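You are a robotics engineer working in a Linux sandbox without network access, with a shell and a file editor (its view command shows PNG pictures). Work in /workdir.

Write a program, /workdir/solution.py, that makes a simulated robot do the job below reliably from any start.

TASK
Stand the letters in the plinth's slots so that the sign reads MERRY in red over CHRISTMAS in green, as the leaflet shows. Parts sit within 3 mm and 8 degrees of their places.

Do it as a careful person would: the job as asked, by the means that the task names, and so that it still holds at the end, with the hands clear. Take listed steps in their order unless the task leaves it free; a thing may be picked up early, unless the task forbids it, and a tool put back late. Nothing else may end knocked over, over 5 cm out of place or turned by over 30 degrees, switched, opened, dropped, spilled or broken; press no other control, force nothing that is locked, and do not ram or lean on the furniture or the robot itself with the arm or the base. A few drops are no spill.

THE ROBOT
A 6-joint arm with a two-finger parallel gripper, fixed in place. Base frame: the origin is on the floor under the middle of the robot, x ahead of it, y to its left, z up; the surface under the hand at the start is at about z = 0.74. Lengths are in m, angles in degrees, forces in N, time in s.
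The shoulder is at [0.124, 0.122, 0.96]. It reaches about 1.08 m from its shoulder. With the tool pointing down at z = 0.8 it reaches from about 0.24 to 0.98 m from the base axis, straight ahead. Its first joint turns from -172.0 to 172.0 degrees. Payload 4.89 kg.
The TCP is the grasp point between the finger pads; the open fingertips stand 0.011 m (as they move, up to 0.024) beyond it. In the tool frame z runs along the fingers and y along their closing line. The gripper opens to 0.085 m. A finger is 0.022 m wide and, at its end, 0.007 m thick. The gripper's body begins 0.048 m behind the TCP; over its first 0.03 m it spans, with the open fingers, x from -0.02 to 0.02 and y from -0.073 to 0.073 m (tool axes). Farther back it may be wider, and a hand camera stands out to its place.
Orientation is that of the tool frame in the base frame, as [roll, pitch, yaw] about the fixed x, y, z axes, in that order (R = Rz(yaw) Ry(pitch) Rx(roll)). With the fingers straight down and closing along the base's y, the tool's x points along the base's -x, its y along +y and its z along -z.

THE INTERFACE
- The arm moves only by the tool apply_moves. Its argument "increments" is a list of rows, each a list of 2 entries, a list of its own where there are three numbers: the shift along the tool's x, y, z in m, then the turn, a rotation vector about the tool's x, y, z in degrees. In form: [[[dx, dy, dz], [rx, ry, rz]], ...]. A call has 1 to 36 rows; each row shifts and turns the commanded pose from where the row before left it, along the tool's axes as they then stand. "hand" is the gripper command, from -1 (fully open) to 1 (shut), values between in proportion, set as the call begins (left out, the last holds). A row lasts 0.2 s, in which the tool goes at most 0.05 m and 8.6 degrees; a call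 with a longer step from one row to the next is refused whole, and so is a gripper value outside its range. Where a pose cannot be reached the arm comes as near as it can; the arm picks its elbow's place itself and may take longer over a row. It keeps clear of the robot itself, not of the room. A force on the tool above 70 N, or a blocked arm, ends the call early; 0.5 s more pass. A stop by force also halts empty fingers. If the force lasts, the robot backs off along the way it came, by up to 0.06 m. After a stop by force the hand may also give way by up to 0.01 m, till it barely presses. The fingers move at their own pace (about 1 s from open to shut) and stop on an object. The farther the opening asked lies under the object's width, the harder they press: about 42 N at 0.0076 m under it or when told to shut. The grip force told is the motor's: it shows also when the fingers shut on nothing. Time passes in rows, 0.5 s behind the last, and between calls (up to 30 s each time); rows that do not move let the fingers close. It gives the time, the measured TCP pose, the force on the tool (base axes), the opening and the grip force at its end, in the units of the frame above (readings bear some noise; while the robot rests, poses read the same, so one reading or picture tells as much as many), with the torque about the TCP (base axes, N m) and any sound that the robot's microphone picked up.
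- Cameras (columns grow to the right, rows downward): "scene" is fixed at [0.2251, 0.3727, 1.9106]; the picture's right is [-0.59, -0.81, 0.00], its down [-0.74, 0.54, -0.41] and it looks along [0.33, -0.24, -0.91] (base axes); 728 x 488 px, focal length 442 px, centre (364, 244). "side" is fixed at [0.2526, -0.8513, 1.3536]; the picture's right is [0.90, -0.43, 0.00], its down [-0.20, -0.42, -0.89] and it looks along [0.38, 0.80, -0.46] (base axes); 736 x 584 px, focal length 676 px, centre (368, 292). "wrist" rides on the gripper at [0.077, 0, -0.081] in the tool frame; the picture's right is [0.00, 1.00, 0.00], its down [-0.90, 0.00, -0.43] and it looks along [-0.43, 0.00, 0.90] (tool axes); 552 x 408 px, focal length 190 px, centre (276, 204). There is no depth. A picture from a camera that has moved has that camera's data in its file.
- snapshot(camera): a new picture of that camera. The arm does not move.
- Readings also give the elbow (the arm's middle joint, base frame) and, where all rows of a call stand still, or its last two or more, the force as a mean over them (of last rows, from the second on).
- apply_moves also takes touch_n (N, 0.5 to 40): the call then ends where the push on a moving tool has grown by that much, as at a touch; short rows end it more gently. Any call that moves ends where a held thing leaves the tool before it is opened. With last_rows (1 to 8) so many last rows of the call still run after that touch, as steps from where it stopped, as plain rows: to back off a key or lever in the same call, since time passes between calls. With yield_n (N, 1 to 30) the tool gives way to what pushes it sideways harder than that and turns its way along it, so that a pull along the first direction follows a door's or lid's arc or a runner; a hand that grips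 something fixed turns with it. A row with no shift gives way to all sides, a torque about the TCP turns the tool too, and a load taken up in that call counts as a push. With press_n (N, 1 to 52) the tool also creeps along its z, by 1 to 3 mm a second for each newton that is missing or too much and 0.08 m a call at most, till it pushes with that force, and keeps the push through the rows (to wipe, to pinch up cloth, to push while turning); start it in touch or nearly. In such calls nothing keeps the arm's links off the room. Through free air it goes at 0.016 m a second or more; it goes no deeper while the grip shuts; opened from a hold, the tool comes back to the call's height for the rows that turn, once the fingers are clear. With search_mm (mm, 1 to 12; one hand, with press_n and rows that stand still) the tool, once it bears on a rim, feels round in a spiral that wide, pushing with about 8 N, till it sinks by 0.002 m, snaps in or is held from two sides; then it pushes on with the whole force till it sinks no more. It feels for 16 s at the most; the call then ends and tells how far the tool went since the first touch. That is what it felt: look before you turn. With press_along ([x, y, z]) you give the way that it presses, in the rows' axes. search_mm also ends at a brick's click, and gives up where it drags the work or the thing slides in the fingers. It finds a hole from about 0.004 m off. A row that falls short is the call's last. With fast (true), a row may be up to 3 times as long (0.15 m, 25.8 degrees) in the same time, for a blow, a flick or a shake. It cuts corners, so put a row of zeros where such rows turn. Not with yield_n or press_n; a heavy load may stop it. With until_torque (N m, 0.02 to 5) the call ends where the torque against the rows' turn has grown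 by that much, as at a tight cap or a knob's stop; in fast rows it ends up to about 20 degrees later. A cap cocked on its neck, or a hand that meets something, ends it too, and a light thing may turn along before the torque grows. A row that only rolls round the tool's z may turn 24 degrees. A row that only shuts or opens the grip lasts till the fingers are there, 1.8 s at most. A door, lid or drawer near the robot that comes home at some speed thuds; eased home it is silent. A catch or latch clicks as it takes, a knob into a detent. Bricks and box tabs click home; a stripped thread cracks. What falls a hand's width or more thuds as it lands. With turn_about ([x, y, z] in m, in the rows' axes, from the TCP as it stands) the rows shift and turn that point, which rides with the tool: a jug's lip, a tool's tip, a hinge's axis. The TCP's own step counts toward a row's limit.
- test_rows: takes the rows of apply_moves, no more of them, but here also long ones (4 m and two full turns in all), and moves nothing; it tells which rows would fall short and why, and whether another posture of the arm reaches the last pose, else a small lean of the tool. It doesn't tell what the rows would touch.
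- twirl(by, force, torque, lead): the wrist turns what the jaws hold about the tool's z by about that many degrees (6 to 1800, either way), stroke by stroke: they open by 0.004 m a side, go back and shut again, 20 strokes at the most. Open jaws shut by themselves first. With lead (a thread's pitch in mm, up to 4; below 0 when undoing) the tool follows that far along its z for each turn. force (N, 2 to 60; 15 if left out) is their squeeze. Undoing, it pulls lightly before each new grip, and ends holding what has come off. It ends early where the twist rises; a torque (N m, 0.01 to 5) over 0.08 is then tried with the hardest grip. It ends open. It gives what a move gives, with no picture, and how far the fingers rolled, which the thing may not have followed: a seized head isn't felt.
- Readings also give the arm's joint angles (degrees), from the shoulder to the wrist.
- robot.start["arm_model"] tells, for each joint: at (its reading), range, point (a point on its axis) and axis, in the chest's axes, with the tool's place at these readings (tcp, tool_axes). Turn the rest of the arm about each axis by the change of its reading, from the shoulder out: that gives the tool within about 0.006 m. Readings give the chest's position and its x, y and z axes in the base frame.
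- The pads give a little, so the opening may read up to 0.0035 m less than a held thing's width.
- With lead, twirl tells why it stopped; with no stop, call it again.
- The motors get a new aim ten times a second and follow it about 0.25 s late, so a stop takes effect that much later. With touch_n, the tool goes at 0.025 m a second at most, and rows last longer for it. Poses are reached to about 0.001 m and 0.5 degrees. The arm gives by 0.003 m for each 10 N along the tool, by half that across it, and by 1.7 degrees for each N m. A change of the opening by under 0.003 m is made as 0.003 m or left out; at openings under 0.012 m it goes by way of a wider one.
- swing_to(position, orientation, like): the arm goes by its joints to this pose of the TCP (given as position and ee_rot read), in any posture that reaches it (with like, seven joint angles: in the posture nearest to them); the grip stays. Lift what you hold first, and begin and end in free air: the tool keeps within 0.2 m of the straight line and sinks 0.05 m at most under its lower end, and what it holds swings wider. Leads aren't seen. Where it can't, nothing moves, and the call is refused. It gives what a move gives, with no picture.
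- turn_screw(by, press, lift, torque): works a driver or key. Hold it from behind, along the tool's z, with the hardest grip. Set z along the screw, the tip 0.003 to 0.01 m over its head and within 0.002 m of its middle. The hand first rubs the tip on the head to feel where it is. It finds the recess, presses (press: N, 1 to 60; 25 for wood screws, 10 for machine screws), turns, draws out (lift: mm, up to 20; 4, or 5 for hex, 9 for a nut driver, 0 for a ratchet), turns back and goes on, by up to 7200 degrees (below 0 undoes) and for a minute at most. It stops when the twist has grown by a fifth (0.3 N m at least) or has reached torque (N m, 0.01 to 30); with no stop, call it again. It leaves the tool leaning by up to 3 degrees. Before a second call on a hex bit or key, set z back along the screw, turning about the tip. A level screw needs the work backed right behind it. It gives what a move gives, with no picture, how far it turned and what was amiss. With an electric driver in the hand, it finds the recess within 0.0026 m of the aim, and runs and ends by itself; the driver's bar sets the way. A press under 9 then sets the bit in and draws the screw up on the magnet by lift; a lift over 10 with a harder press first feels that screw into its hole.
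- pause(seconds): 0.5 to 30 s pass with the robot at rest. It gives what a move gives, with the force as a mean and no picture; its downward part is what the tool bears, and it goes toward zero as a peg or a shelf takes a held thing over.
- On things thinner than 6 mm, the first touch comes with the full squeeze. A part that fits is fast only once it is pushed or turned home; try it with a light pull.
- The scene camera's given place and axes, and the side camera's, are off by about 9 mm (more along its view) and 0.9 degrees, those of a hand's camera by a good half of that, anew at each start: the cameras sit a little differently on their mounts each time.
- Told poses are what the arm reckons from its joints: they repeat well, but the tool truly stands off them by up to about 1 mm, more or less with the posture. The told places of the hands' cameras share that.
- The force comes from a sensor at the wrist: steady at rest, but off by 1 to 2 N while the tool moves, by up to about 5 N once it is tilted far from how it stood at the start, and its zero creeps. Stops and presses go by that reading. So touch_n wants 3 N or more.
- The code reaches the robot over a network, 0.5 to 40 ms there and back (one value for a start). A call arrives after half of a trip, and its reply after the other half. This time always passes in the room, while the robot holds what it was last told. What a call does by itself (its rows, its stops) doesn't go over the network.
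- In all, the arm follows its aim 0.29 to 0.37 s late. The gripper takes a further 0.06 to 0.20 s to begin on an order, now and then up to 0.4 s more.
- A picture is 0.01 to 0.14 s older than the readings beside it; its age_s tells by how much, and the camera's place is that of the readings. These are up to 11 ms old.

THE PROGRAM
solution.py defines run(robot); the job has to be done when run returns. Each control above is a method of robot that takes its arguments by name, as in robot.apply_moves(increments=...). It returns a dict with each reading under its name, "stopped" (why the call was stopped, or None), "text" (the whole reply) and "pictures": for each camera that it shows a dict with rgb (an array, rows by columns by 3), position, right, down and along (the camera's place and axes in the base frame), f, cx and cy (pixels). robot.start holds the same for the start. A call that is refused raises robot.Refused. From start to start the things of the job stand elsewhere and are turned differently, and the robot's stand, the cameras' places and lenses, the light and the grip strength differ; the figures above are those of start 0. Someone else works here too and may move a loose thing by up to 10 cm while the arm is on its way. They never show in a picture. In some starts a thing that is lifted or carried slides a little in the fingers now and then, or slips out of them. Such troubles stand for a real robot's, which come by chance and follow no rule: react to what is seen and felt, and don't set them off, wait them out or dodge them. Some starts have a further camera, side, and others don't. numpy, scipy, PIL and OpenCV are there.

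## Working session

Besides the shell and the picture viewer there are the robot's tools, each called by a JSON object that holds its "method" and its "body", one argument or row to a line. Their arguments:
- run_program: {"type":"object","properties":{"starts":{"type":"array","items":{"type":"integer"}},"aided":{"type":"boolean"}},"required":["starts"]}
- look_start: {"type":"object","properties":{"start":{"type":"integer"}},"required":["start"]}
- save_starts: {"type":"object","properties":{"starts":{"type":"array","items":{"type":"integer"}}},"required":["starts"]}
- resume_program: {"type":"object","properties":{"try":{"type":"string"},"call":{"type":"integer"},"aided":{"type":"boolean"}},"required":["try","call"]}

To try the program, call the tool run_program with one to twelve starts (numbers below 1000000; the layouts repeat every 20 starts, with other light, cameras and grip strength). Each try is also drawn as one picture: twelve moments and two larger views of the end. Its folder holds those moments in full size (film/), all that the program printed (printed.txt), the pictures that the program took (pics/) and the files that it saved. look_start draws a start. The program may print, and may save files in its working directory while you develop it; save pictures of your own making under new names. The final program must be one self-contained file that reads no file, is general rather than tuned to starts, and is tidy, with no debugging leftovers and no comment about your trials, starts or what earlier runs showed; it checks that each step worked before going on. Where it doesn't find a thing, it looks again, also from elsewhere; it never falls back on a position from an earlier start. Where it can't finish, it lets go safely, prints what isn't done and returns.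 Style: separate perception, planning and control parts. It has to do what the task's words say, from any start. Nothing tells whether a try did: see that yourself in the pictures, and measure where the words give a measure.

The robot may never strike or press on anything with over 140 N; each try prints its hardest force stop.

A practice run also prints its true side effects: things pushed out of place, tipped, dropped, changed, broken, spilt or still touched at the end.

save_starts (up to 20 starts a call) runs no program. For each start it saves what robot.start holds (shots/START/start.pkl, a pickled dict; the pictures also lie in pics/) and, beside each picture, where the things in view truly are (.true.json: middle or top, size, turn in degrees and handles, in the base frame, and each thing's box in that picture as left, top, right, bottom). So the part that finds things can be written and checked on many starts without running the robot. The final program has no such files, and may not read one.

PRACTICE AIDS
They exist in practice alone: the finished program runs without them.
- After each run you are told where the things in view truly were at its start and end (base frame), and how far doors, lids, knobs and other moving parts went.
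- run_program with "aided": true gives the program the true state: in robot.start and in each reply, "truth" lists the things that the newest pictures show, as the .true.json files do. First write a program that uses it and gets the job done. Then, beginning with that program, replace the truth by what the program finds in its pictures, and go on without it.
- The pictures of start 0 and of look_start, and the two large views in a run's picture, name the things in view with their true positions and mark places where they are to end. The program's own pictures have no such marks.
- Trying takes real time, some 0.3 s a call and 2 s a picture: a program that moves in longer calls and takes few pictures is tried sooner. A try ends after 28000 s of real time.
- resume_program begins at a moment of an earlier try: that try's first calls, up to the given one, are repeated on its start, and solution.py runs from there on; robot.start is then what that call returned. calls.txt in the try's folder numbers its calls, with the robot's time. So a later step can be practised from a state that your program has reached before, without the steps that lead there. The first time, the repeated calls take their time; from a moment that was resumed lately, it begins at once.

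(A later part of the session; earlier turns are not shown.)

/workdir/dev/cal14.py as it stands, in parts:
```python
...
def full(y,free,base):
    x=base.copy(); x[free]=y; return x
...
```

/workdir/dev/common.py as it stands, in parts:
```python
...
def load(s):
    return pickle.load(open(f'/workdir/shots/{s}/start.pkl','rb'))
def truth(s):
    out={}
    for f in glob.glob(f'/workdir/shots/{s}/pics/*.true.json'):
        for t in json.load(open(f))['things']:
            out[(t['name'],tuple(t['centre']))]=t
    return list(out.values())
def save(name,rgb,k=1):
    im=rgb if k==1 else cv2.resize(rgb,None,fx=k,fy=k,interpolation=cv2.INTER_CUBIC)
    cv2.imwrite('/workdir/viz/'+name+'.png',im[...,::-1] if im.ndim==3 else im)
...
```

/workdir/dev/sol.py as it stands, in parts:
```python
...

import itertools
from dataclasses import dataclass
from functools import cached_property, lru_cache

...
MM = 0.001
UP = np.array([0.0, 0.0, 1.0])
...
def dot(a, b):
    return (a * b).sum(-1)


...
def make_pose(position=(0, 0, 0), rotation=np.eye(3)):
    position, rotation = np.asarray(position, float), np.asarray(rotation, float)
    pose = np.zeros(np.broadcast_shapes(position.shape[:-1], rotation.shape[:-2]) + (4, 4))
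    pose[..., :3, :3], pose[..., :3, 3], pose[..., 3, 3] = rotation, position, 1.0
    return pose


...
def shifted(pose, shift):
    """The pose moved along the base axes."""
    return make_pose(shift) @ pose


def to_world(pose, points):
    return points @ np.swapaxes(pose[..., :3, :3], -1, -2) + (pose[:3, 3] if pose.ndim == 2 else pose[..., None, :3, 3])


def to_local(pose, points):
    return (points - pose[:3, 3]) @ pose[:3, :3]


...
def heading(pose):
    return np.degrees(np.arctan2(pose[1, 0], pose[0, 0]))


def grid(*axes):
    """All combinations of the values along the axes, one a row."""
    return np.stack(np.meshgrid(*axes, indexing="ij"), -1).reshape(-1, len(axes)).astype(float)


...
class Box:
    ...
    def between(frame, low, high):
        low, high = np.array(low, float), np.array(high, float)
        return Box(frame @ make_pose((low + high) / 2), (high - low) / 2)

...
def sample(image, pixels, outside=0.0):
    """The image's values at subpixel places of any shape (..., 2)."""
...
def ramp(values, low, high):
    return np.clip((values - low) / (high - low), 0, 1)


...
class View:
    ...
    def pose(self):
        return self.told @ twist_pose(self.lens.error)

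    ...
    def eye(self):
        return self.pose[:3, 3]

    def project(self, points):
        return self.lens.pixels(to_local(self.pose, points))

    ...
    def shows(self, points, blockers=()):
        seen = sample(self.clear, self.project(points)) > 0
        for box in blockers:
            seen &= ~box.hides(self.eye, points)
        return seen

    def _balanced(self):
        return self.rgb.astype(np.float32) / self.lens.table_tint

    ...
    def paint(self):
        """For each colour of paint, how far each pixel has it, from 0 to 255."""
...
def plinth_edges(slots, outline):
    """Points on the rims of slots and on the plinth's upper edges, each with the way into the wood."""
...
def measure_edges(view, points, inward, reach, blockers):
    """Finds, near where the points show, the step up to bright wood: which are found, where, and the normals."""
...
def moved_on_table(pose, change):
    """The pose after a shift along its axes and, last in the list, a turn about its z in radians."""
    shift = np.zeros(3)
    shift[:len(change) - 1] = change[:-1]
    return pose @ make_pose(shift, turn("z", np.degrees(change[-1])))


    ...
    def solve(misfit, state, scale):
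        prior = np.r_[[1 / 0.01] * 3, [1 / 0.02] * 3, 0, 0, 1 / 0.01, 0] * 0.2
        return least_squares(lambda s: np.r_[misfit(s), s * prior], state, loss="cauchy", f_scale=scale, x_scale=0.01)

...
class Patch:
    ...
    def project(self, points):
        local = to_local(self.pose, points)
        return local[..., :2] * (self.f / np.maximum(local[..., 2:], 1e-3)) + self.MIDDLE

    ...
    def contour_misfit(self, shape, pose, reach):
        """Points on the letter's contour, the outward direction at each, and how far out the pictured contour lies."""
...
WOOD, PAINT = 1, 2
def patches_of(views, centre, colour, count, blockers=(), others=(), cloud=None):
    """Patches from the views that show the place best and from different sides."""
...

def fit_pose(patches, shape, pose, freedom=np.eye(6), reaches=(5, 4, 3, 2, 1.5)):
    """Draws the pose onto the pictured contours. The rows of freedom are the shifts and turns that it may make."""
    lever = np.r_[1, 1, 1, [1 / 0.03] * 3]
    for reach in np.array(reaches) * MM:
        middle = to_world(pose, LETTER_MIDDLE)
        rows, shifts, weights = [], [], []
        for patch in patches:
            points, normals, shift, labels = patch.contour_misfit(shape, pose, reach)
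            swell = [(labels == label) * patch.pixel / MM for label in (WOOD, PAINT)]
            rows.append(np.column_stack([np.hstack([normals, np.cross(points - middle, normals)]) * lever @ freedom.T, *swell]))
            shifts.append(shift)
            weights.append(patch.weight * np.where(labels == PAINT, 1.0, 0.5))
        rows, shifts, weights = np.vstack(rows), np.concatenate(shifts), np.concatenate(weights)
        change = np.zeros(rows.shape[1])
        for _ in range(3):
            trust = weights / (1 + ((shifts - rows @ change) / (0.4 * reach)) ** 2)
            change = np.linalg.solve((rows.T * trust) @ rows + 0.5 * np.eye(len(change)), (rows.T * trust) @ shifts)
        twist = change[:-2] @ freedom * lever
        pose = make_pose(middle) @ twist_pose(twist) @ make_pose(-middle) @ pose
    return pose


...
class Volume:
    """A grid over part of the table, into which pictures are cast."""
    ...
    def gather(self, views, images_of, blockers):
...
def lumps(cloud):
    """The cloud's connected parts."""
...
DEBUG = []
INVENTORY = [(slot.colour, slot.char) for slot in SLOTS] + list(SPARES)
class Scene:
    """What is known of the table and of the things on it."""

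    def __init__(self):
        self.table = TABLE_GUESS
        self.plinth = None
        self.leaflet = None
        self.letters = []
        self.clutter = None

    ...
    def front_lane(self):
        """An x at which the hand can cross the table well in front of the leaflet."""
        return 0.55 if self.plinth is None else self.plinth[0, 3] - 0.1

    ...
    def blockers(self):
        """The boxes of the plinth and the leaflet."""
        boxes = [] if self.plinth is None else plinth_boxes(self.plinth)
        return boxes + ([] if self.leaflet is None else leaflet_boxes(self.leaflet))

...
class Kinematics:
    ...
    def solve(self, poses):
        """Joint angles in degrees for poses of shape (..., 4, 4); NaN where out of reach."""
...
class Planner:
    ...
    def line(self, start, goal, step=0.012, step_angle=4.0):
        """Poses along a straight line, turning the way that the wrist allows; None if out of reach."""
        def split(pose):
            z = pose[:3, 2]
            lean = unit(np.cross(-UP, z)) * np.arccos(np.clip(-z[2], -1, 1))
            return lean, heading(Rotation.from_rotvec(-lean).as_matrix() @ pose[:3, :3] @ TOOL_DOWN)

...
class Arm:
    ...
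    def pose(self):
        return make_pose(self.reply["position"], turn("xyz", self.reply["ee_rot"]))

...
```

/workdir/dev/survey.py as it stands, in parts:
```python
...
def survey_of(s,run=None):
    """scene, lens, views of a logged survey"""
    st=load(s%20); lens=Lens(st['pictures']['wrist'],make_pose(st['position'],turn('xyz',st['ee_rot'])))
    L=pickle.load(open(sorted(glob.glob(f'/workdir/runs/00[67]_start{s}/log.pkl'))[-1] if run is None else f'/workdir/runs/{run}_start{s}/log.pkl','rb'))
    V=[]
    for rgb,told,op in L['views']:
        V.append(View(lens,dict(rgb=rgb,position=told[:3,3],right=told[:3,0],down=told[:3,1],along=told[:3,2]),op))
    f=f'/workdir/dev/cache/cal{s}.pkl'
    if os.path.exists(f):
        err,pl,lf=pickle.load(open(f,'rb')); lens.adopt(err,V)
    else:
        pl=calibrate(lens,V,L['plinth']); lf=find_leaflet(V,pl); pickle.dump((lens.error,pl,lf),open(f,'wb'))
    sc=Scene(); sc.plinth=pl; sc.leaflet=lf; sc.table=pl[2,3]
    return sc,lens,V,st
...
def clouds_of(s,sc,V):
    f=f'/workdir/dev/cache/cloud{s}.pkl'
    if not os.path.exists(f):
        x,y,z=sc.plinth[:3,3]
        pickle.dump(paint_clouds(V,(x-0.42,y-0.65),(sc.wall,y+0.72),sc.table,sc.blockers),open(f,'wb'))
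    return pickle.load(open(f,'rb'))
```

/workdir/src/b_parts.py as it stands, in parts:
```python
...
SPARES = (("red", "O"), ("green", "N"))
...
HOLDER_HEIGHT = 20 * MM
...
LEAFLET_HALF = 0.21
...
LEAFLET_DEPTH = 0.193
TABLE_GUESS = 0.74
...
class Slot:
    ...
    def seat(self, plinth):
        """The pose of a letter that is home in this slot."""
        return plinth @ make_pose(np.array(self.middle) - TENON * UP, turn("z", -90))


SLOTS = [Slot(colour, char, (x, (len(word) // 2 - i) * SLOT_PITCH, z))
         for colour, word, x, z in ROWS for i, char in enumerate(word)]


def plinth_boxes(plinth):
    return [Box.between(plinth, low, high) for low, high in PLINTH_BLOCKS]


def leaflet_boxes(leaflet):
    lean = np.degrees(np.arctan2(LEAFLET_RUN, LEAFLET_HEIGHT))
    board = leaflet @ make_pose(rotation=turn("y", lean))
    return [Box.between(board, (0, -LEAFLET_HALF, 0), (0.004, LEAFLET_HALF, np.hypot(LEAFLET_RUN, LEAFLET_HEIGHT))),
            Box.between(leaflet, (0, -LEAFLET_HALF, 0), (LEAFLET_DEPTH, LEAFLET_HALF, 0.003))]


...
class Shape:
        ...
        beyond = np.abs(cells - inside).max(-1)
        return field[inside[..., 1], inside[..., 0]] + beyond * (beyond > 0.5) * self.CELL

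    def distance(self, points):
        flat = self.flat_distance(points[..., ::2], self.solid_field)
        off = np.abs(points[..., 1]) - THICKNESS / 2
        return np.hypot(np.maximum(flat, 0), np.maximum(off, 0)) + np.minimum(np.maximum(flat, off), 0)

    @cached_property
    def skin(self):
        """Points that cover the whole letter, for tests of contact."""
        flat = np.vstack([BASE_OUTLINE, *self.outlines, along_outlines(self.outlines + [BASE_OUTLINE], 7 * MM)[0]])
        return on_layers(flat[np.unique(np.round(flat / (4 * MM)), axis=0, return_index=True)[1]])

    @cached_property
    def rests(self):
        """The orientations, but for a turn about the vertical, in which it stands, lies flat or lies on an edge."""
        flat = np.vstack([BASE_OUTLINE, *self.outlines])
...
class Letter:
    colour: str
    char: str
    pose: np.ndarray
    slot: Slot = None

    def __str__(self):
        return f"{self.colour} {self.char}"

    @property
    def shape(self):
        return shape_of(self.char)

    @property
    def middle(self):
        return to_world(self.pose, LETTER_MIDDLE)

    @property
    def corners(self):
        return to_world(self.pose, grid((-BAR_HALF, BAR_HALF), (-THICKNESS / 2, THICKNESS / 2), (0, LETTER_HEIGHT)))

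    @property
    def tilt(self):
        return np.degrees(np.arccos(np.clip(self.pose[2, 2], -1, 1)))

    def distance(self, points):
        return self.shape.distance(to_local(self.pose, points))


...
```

View /workdir/viz/a.png

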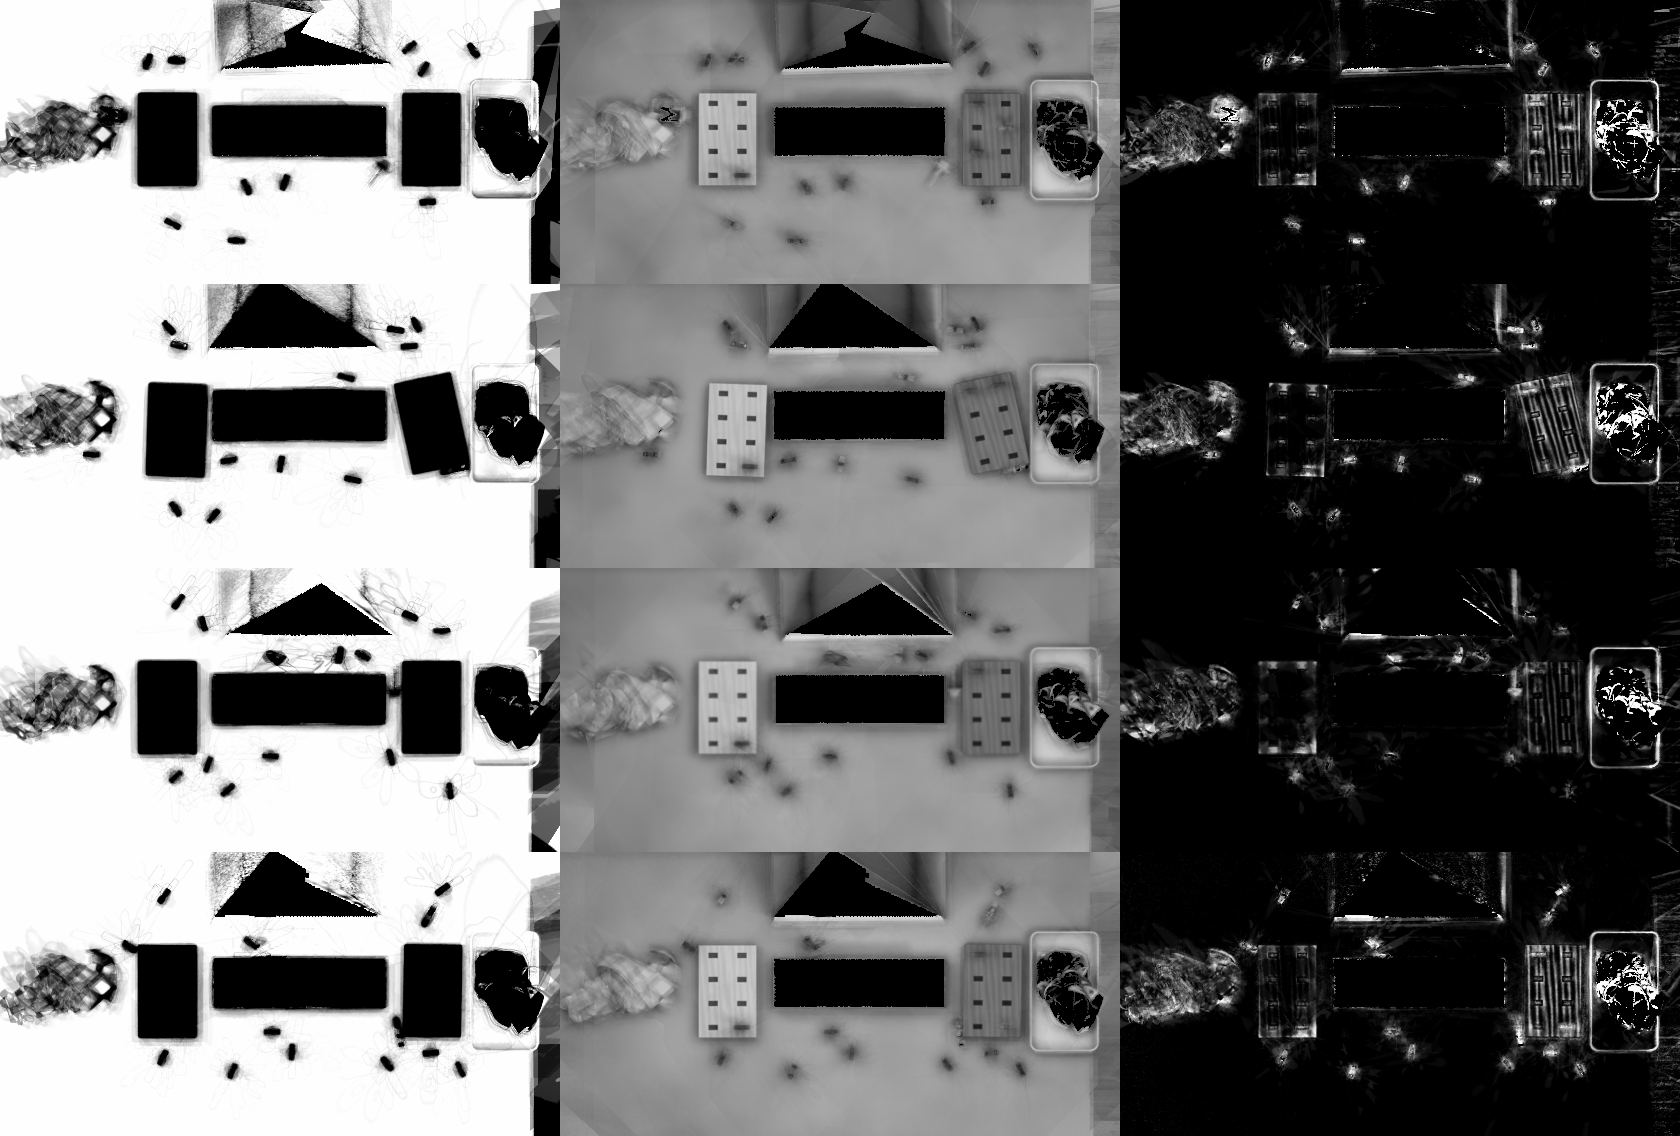

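```bash
cd /workdir && python - <<'EOF'
p='src/c_view.py'; s=open(p).read()
s=s.replace('''    @cached_property
    def wood(self):''','''    @property
    def greyness(self):
        """How far each pixel has the table's tint, from 0 to 1."""
        r, g, b = cv2.split(cv2.GaussianBlur(self._balanced(), (0, 0), 0.6))
        level = (r + g + b) / 3 + 12
        return ramp(np.abs(r - b) / level, 0.17, 0.11) * ramp(np.abs(g - (r + b) / 2) / level, 0.08, 0.05)

    @cached_property
    def wood(self):''')
open(p,'w').write(s)
EOF
cat > src/d2_scene.py <<'EOF'


def track_plinth(views, plinth, letters, reaches=(3.0, 2.0)):
    """Draws the plinth's pose onto its edges and the letters in it; None if the pictures don't show it near there."""
    seated = [letter for letter in letters if letter.slot]
    points, inward = plinth_edges([slot for slot in SLOTS if slot not in [letter.slot for letter in seated]], True)
    patches = [(letter, patch) for letter in seated for patch in patches_of(
        views, letter.middle, letter.colour, 2, plinth_boxes(plinth), [other for other in letters if other is not letter])]
    for reach in reaches:
        world, way = to_world(plinth, points), inward @ plinth[:3, :3].T
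        parts, expected = [], 0
        for view in views:
            found, at, normal = measure_edges(view, world, way, reach, plinth_boxes(plinth))
            gain = dot(view.project(world + way * MM) - view.project(world), normal)
            shift = dot(at - view.project(world), normal) / np.maximum(gain, 0.01) * MM
            parts.append([part[found & (gain > 0.4)] for part in (world, way, shift, np.minimum(gain, 1.5) ** 2)])
            expected += (view.shows(world + 2 * MM * UP, plinth_boxes(plinth)) & (gain > 0.4)).sum()
        found = sum(len(part[0]) for part in parts)
        for letter, patch in patches:
            at, normal, shift, labels = patch.contour_misfit(letter.shape, letter.slot.seat(plinth), reach * MM)
            parts.append([part[labels == PAINT] for part in (at, normal, shift, np.full(len(at), 0.1 * patch.weight))])
        at, normal, shift, weights = (np.concatenate(part) for part in zip(*parts))
        arm, normal = to_local(plinth, at), normal @ plinth[:3, :3]
        rows = np.column_stack([normal[:, :2], np.cross(arm, normal)[:, 2] / 0.1])
        change = robust_solve(rows, shift, weights, 0.3 * reach * MM)
        plinth = moved_on_table(plinth, change * [1, 1, 1 / 0.1])
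    fitting = np.abs(shift - rows @ change)[:found] < 1.2 * MM
    return plinth if fitting.sum() > max(20, 0.35 * expected) else None


# ======================================================================================
# Perception: the scene as a whole
# ======================================================================================


class Clutter:
    """The height of the other things on the table, and where the table is bare."""

    CELL = 2.5 * MM
    LEVELS = np.array([22, 45, 70, 95, 120, 150]) * MM

    def __init__(self, low, high, table):
        self.table = table
        self.volume = Volume(low, high, [table + HOLDER_HEIGHT - MM], self.CELL)
        self.corners = np.array([[*low[:2], table], [*high[:2], table + self.LEVELS[-1]]])
        self.places = self.volume.points(grid([0], *map(range, self.volume.size)).astype(int))
        self.height = np.zeros(self.volume.size, np.float32)
        self.bare = np.zeros(self.volume.size, bool)
        self._fields = []

    def _pixels(self, points):
        return (points[..., :2] - self.volume.low)[..., ::-1] / self.CELL

    def _spread(self, mask):
        """The distance of each cell from the mask."""
        return np.minimum(cv2.distanceTransform((~mask).view(np.uint8), cv2.DIST_L2, 5), 400) * np.float32(self.CELL)

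    def _thick(self, mask, radius):
        """The parts of the mask that a disc of that radius fits into."""
        return mask & (self._spread(self._spread(~mask) > radius) < 1.5 * radius)

    def _straight(self, mask, length):
        """The parts of the mask that lie on straight lines of that length."""
        half, wide = int(length / self.CELL / 2), cv2.dilate(mask.view(np.uint8), np.ones((2, 2), np.uint8))
        lines = np.zeros_like(wide)
        for angle in np.radians(np.arange(0, 180, 5)):
            end = np.round(half * np.array([np.cos(angle), np.sin(angle)])).astype(int)
            kernel = cv2.line(np.zeros((2 * half + 1,) * 2, np.uint8), tuple(half - end), tuple(half + end), 1)
            lines |= cv2.morphologyEx(wide, cv2.MORPH_OPEN, kernel)
        return mask & (self._spread(lines > 0) < 0.015)

    def update(self, views, low, high, blockers, letters, heaps):
        """Maps the holders, the tray's rim and the heaps (a cloud of points) between low and high anew."""
        def images_of(view):
            vote = 1 - np.maximum(*view.paint.values()) / np.float32(255)
            light = view.brightness
            ridge = ramp(light / (cv2.morphologyEx(light, cv2.MORPH_OPEN, np.ones((9, 9))) + 0.01), 1.05, 1.18)
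            return [view.greyness * ramp(light, 0.2, 0.3) * vote, ridge * vote, vote]

        grey, ridge, votes = np.moveaxis(self.volume.gather(views, images_of, blockers)[0], -1, 0)
        seen = votes > 0.6
        low_things = self._thick(seen & (grey < 0.12 * votes), 0.02)
        low_things |= self._straight(seen & (ridge > 0.4 * votes) & (grey > 0.5 * votes), 0.09)
        for letter in letters:
            if letter.corners[:, 2].min() < self.table + 4 * MM:
                low_things &= letter.distance(self.places).reshape(seen.shape) > 2.5 * MM
        height = low_things * self.LEVELS[0]
        cells = np.clip(np.round(self._pixels(heaps)).astype(int), 0, np.array(height.shape[::-1]) - 1)
        np.maximum.at(height, (cells[:, 1], cells[:, 0]), heaps[:, 2] - self.table)
        inside = ((self.places[:, :2] > low[:2]) & (self.places[:, :2] < high[:2])).all(1).reshape(seen.shape)
        self.height[inside] = height[inside]
        self.bare[inside] = ~self._thick(~seen | (grey < 0.8 * votes), 0.014)[inside]
        self._fields = [self._spread(self.height > below + 1e-4) for below in np.r_[0, self.LEVELS[:-1]]]

    def distance(self, points):
        pixels, height = self._pixels(points), points[..., 2] - self.table
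        return np.min([np.hypot(np.maximum(sample(field, pixels, 1.0) - self.CELL / 2, 0), np.maximum(height - level, 0))
                       for field, level in zip(self._fields, self.LEVELS)], axis=0)

    def room(self, points):
        """How far the table is bare around each point."""
        return sample(self._spread(~self.bare | (self.height > 0)), self._pixels(points))


class Scene:
    """What is known of the table and of the things on it."""

    def __init__(self):
        self.table = TABLE_GUESS
        self.plinth = None
        self.leaflet = None
        self.wall = None
        self.letters = []
        self.clutter = None

    def place_plinth(self, pose):
        self.plinth, self.table = pose, pose[2, 3]
        for letter in self.letters:
            if letter.slot:
                letter.pose = letter.slot.seat(pose)

    def place_leaflet(self, pose):
        """Notes the leaflet's pose. The wall begins right behind the place where its foot is first seen."""
        self.leaflet = pose
        self.wall = self.wall or leaflet_boxes(pose)[1].corners[:, 0].max() + 0.01

    def others(self, letter):
        return [other for other in self.letters if other is not letter]

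    @property
    def empty_slots(self):
        return [slot for slot in SLOTS if all(letter.slot != slot for letter in self.letters)]

    @property
    def missing(self):
        """The letters (colour, char) whose place isn't known."""
        return list((Counter(INVENTORY) - Counter((letter.colour, letter.char) for letter in self.letters)).elements())

    @property
    def front_lane(self):
        """An x at which the hand can cross the table well in front of the leaflet."""
        return 0.55 if self.plinth is None else self.plinth[0, 3] - 0.1

    @property
    def blockers(self):
        """The boxes of the plinth and the leaflet."""
        boxes = [] if self.plinth is None else plinth_boxes(self.plinth)
        return boxes + ([] if self.leaflet is None else leaflet_boxes(self.leaflet))

    @property
    def fixtures(self):
        """The wall, the mantel shelf on it and the leaflet's stand; until they are seen, all that is behind the plinth."""
        if self.leaflet is None:
            return [Box.between(np.eye(4), (self.front_lane + 0.2, -2, 0), (3, 2, 3))]
        return [Box.between(np.eye(4), (self.wall, -2, 0), (3, 2, 3)),
                Box.between(np.eye(4), (self.wall - 0.32, -2, self.table + 0.6), (3, 2, 3)),
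                Box.between(self.leaflet, (0.09, -LEAFLET_HALF, 0), (LEAFLET_DEPTH, LEAFLET_HALF, 0.15))]

    @property
    def things(self):
        return self.blockers + self.fixtures + self.letters + ([] if self.clutter is None else [self.clutter])


def gaps_to(things, points, radii, limit):
    """The gap between each ball and the nearest of the things, up to the limit."""
    shape, radii = points.shape[:-1], np.broadcast_to(radii, points.shape[:-1]).reshape(-1)
    points = points.reshape(-1, 3)
    gaps = np.full(len(points), limit)
    if not len(points):
        return gaps.reshape(shape)
    low, high = points.T - (radii + limit), points.T + (radii + limit)
    lowest, highest = low.min(1), high.max(1)
    for thing in things:
        corners = thing.corners
        a, b = corners.min(0), corners.max(0)
        if (lowest < b).all() and (highest > a).all():
            near = np.flatnonzero((low[2] < b[2]) & (high[0] > a[0]) & (low[0] < b[0])
                                  & (high[1] > a[1]) & (low[1] < b[1]) & (high[2] > a[2]))
            if len(near):
                gaps[near] = np.minimum(gaps[near], thing.distance(points[near]) - radii[near])
    return gaps.reshape(shape)
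EOF
python - <<'EOF'
p='/workdir/src/d1_letters.py'; s=open(p).read()
old=s[s.index("        rows, shifts, weights = np.vstack(rows)"):s.index("        twist = change[:-2]")]
s=s.replace(old,"        change = robust_solve(np.vstack(rows), np.concatenate(shifts), np.concatenate(weights), 0.4 * reach)\n")
s=s.replace('''def fit_pose(''','''def robust_solve(rows, values, weights, scale):
    """Damped least squares that distrusts misfits beyond the scale."""
    change = np.zeros(rows.shape[1])
    for _ in range(4):
        trust = weights / (1 + ((values - rows @ change) / scale) ** 2)
        change = np.linalg.solve((rows.T * trust) @ rows + 0.5 * np.eye(len(change)), (rows.T * trust) @ values)
    return change


def fit_pose(''')
s=s.replace('''INVENTORY = [(slot.colour, slot.char) for slot in SLOTS] + list(SPARES)\n''','')
open(p,'w').write(s)
p='/workdir/src/b_parts.py'; s=open(p).read()
s=s.replace('''for i, char in enumerate(word)]
''','''for i, char in enumerate(word)]
INVENTORY = [(slot.colour, slot.char) for slot in SLOTS] + list(SPARES)
''')
open(p,'w').write(s)
p='/workdir/src/a_head.py'; s=open(p).read()
s=s.replace("import itertools\n","import itertools\nfrom collections import Counter\n")
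open(p,'w').write(s)
EOF
./build.sh /dev/null dev/sol.py; cd dev; sed -i 's/sc.plinth=pl; sc.leaflet=lf; sc.table=pl\[2,3\]/sc.place_plinth(pl); sc.place_leaflet(lf)/' survey.py
cat >> survey.py <<'EOF'
def full_scene(s):
    sc,lens,V,st=survey_of(s); sc.letters=[Letter(*l) for l in pickle.load(open(f'/workdir/dev/cache/let{s}.pkl','rb'))]
    x,y,z=sc.plinth[:3,3]; low,high=np.array((x-0.42,y-0.65)),np.array((sc.wall,y+0.72)); C=clouds_of(s,sc,V)
    sc.clutter=Clutter(low,high,sc.table); heaps=np.vstack([l for l in lumps(C['red']) if len(l)>4000])
    sc.clutter.update(V,low,high,sc.blockers,sc.letters,heaps)
    return sc,lens,V,st
def top_view(sc,marks=()):
    c=sc.clutter; im=np.dstack([np.clip(c.height*1200+(c.height>0)*80,0,255),c.bare*60,c.bare*60]).astype(np.uint8)
    px=lambda P:np.round(c._pixels(P)*16).astype(np.int32)
    for b in sc.blockers: cv2.polylines(im,[cv2.convexHull(px(b.corners))],True,(200,200,200),1,8,4)
    for l in sc.letters: cv2.fillConvexPoly(im,cv2.convexHull(px(l.corners)),(255,120,200) if l.colour=='red' else (0,255,0),8,4)
    return np.ascontiguousarray(im[::-1,::-1])
EOF
cat > t4.py <<'EOF'
from survey import *
ims=[]
for s in (0,1,3,4,6,11,12,13,19):
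    t=time.time(); sc,lens,V,st=full_scene(s); ims.append(top_view(sc)[-290:,:545]); t1=time.time()
    p=track_plinth(V[:1],shifted(sc.plinth,(0.002,-0.002,0)),sc.letters); p2=track_plinth(V,shifted(sc.plinth,(0.002,-0.002,0)),sc.letters)
    print(s,round(t1-t,1),[None if q is None else ((q-sc.plinth)[:2,3]*1000).round(2) for q in (p,p2)],sc.leaflet[:3,3],heading(sc.leaflet),[(t['centre'],t['yaw'],t['size']) for t in truth(s) if t['name']=='leaflet'])
save('a',np.vstack([np.hstack(ims[i:i+3]) for i in (0,3,6)]))
EOF
python t4.py
```

```text
0 1.2 [array([0.02, 0.15]), array([-0.01,  0.01])] [0.7835 0.0432 0.739 ] 2.0 []
1 1.1 [array([0.36, 0.16]), array([-0.01,  0.01])] [0.785  0.1514 0.7402] 2.0 []
3 1.1 [array([-0.38,  0.1 ]), array([-0.18,  0.01])] [0.866  0.152  0.7394] 2.0 []
4 1.1 [array([0.1 , 0.12]), array([-0.06,  0.03])] [0.7912 0.2257 0.7393] 0.0 []
6 1.1 [array([0.35, 0.05]), array([-0.03, -0.03])] [0.7805 0.1211 0.7399] 0.0 []
11 1.1 [array([0.06, 0.41]), array([0.1, 0. ])] [ 0.7795 -0.0237  0.7407] 2.0 []
12 1.2 [array([-0.12,  0.06]), array([-0.19,  0.01])] [ 0.8316 -0.0128  0.7395] 0.0 []
13 1.2 [array([-0.14,  0.12]), array([-0.04, -0.  ])] [0.8846 0.1522 0.7406] 2.0 []
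19 1.0 [array([-0.18,  0.21]), array([-0.1 ,  0.02])] [0.8367 0.1631 0.7393] 0.0 []
```

View /workdir/viz/a.png

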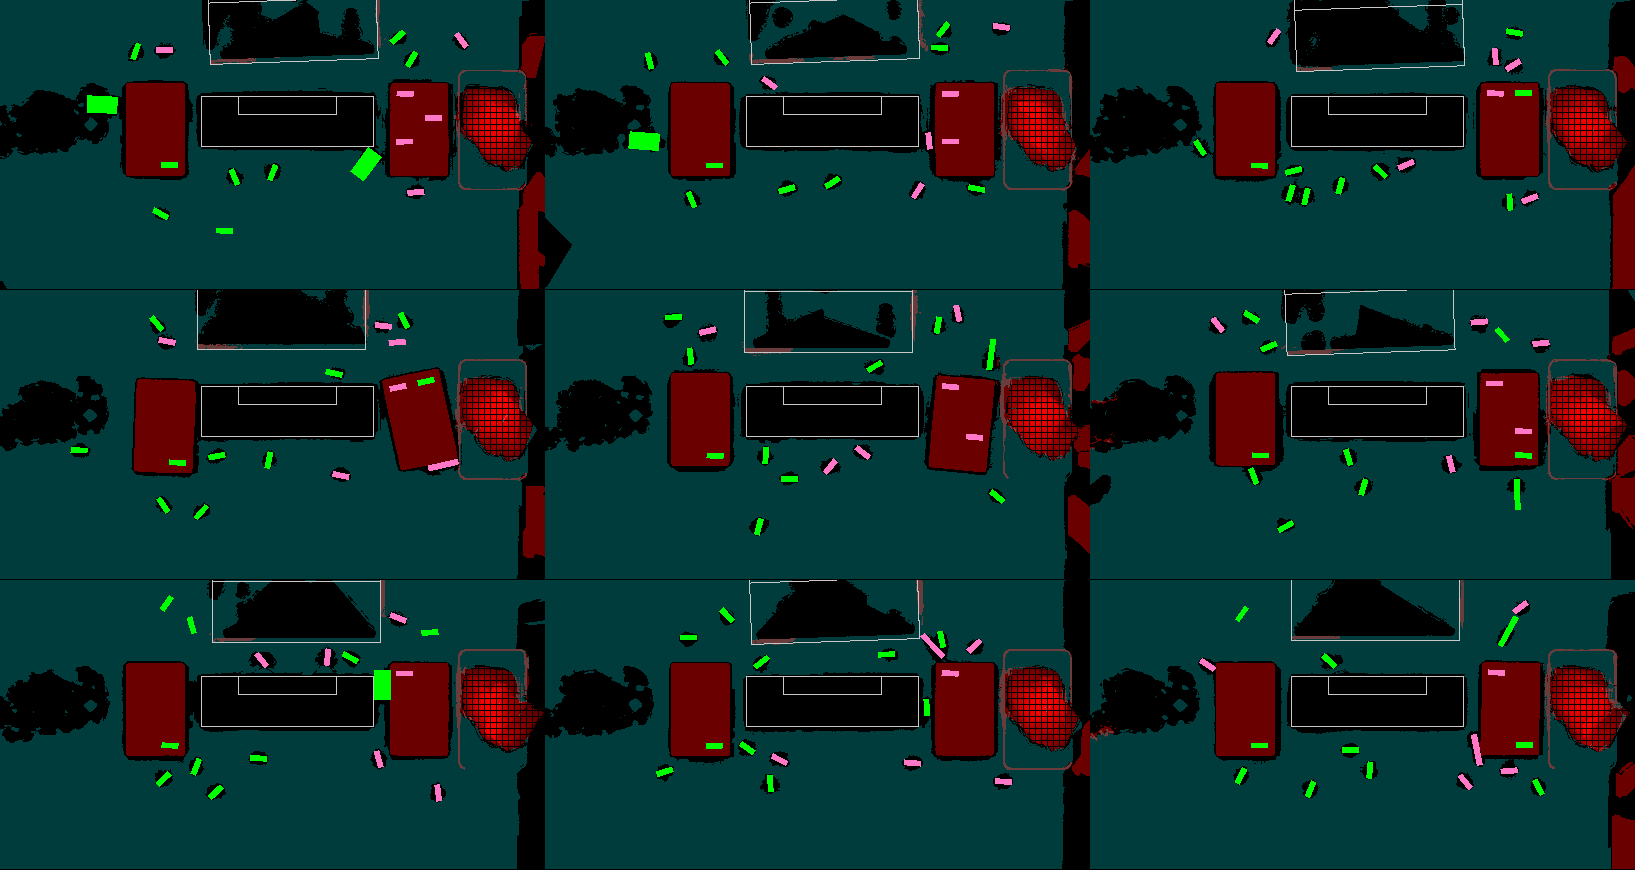

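```bash
cd /workdir/dev; python - <<'EOF'
from survey import *
print([(s,t) for s in range(20) for t in truth(s) if t['name']=='leaflet'][:3])
rows=[]
for s in (0,4,8):
    sc,lens,V,st=survey_of(s); lf=sc.plinth@make_pose((0.14,0,0)); b=leaflet_boxes(lf)
    sel=sorted(V,key=lambda v:-v.shows(b[0].corners).sum()-v.shows(b[1].corners).sum()*0.5+np.linalg.norm(v.eye-lf[:3,3]))
    ims=[]
    for v in (sel[0],sel[2],sel[4]):
        im=v.rgb.copy()
        for bx in b:
            c=bx.corners
            for i,j in itertools.combinations(range(8),2):
                if bin(i^j).count('1')==1:
                    P=v.project(np.linspace(c[i],c[j],30))
                    for q in P[np.abs(P).max(1)<2000]: cv2.circle(im,tuple(np.round(q).astype(int)),0,(0,0,255),-1)
        ims.append(im)
    rows.append(np.hstack(ims))
save('a',np.vstack(rows))
EOF
```

```text
[(9, {'name': 'leaflet', 'centre': [0.874, 0.06, 0.873], 'size': [0.42, 0.193, 0.265], 'yaw': -90.0, 'tilt': 0, 'foot_top_z': [0.74, 1.005], 'box': [363, 51, 569, 241]})]
```

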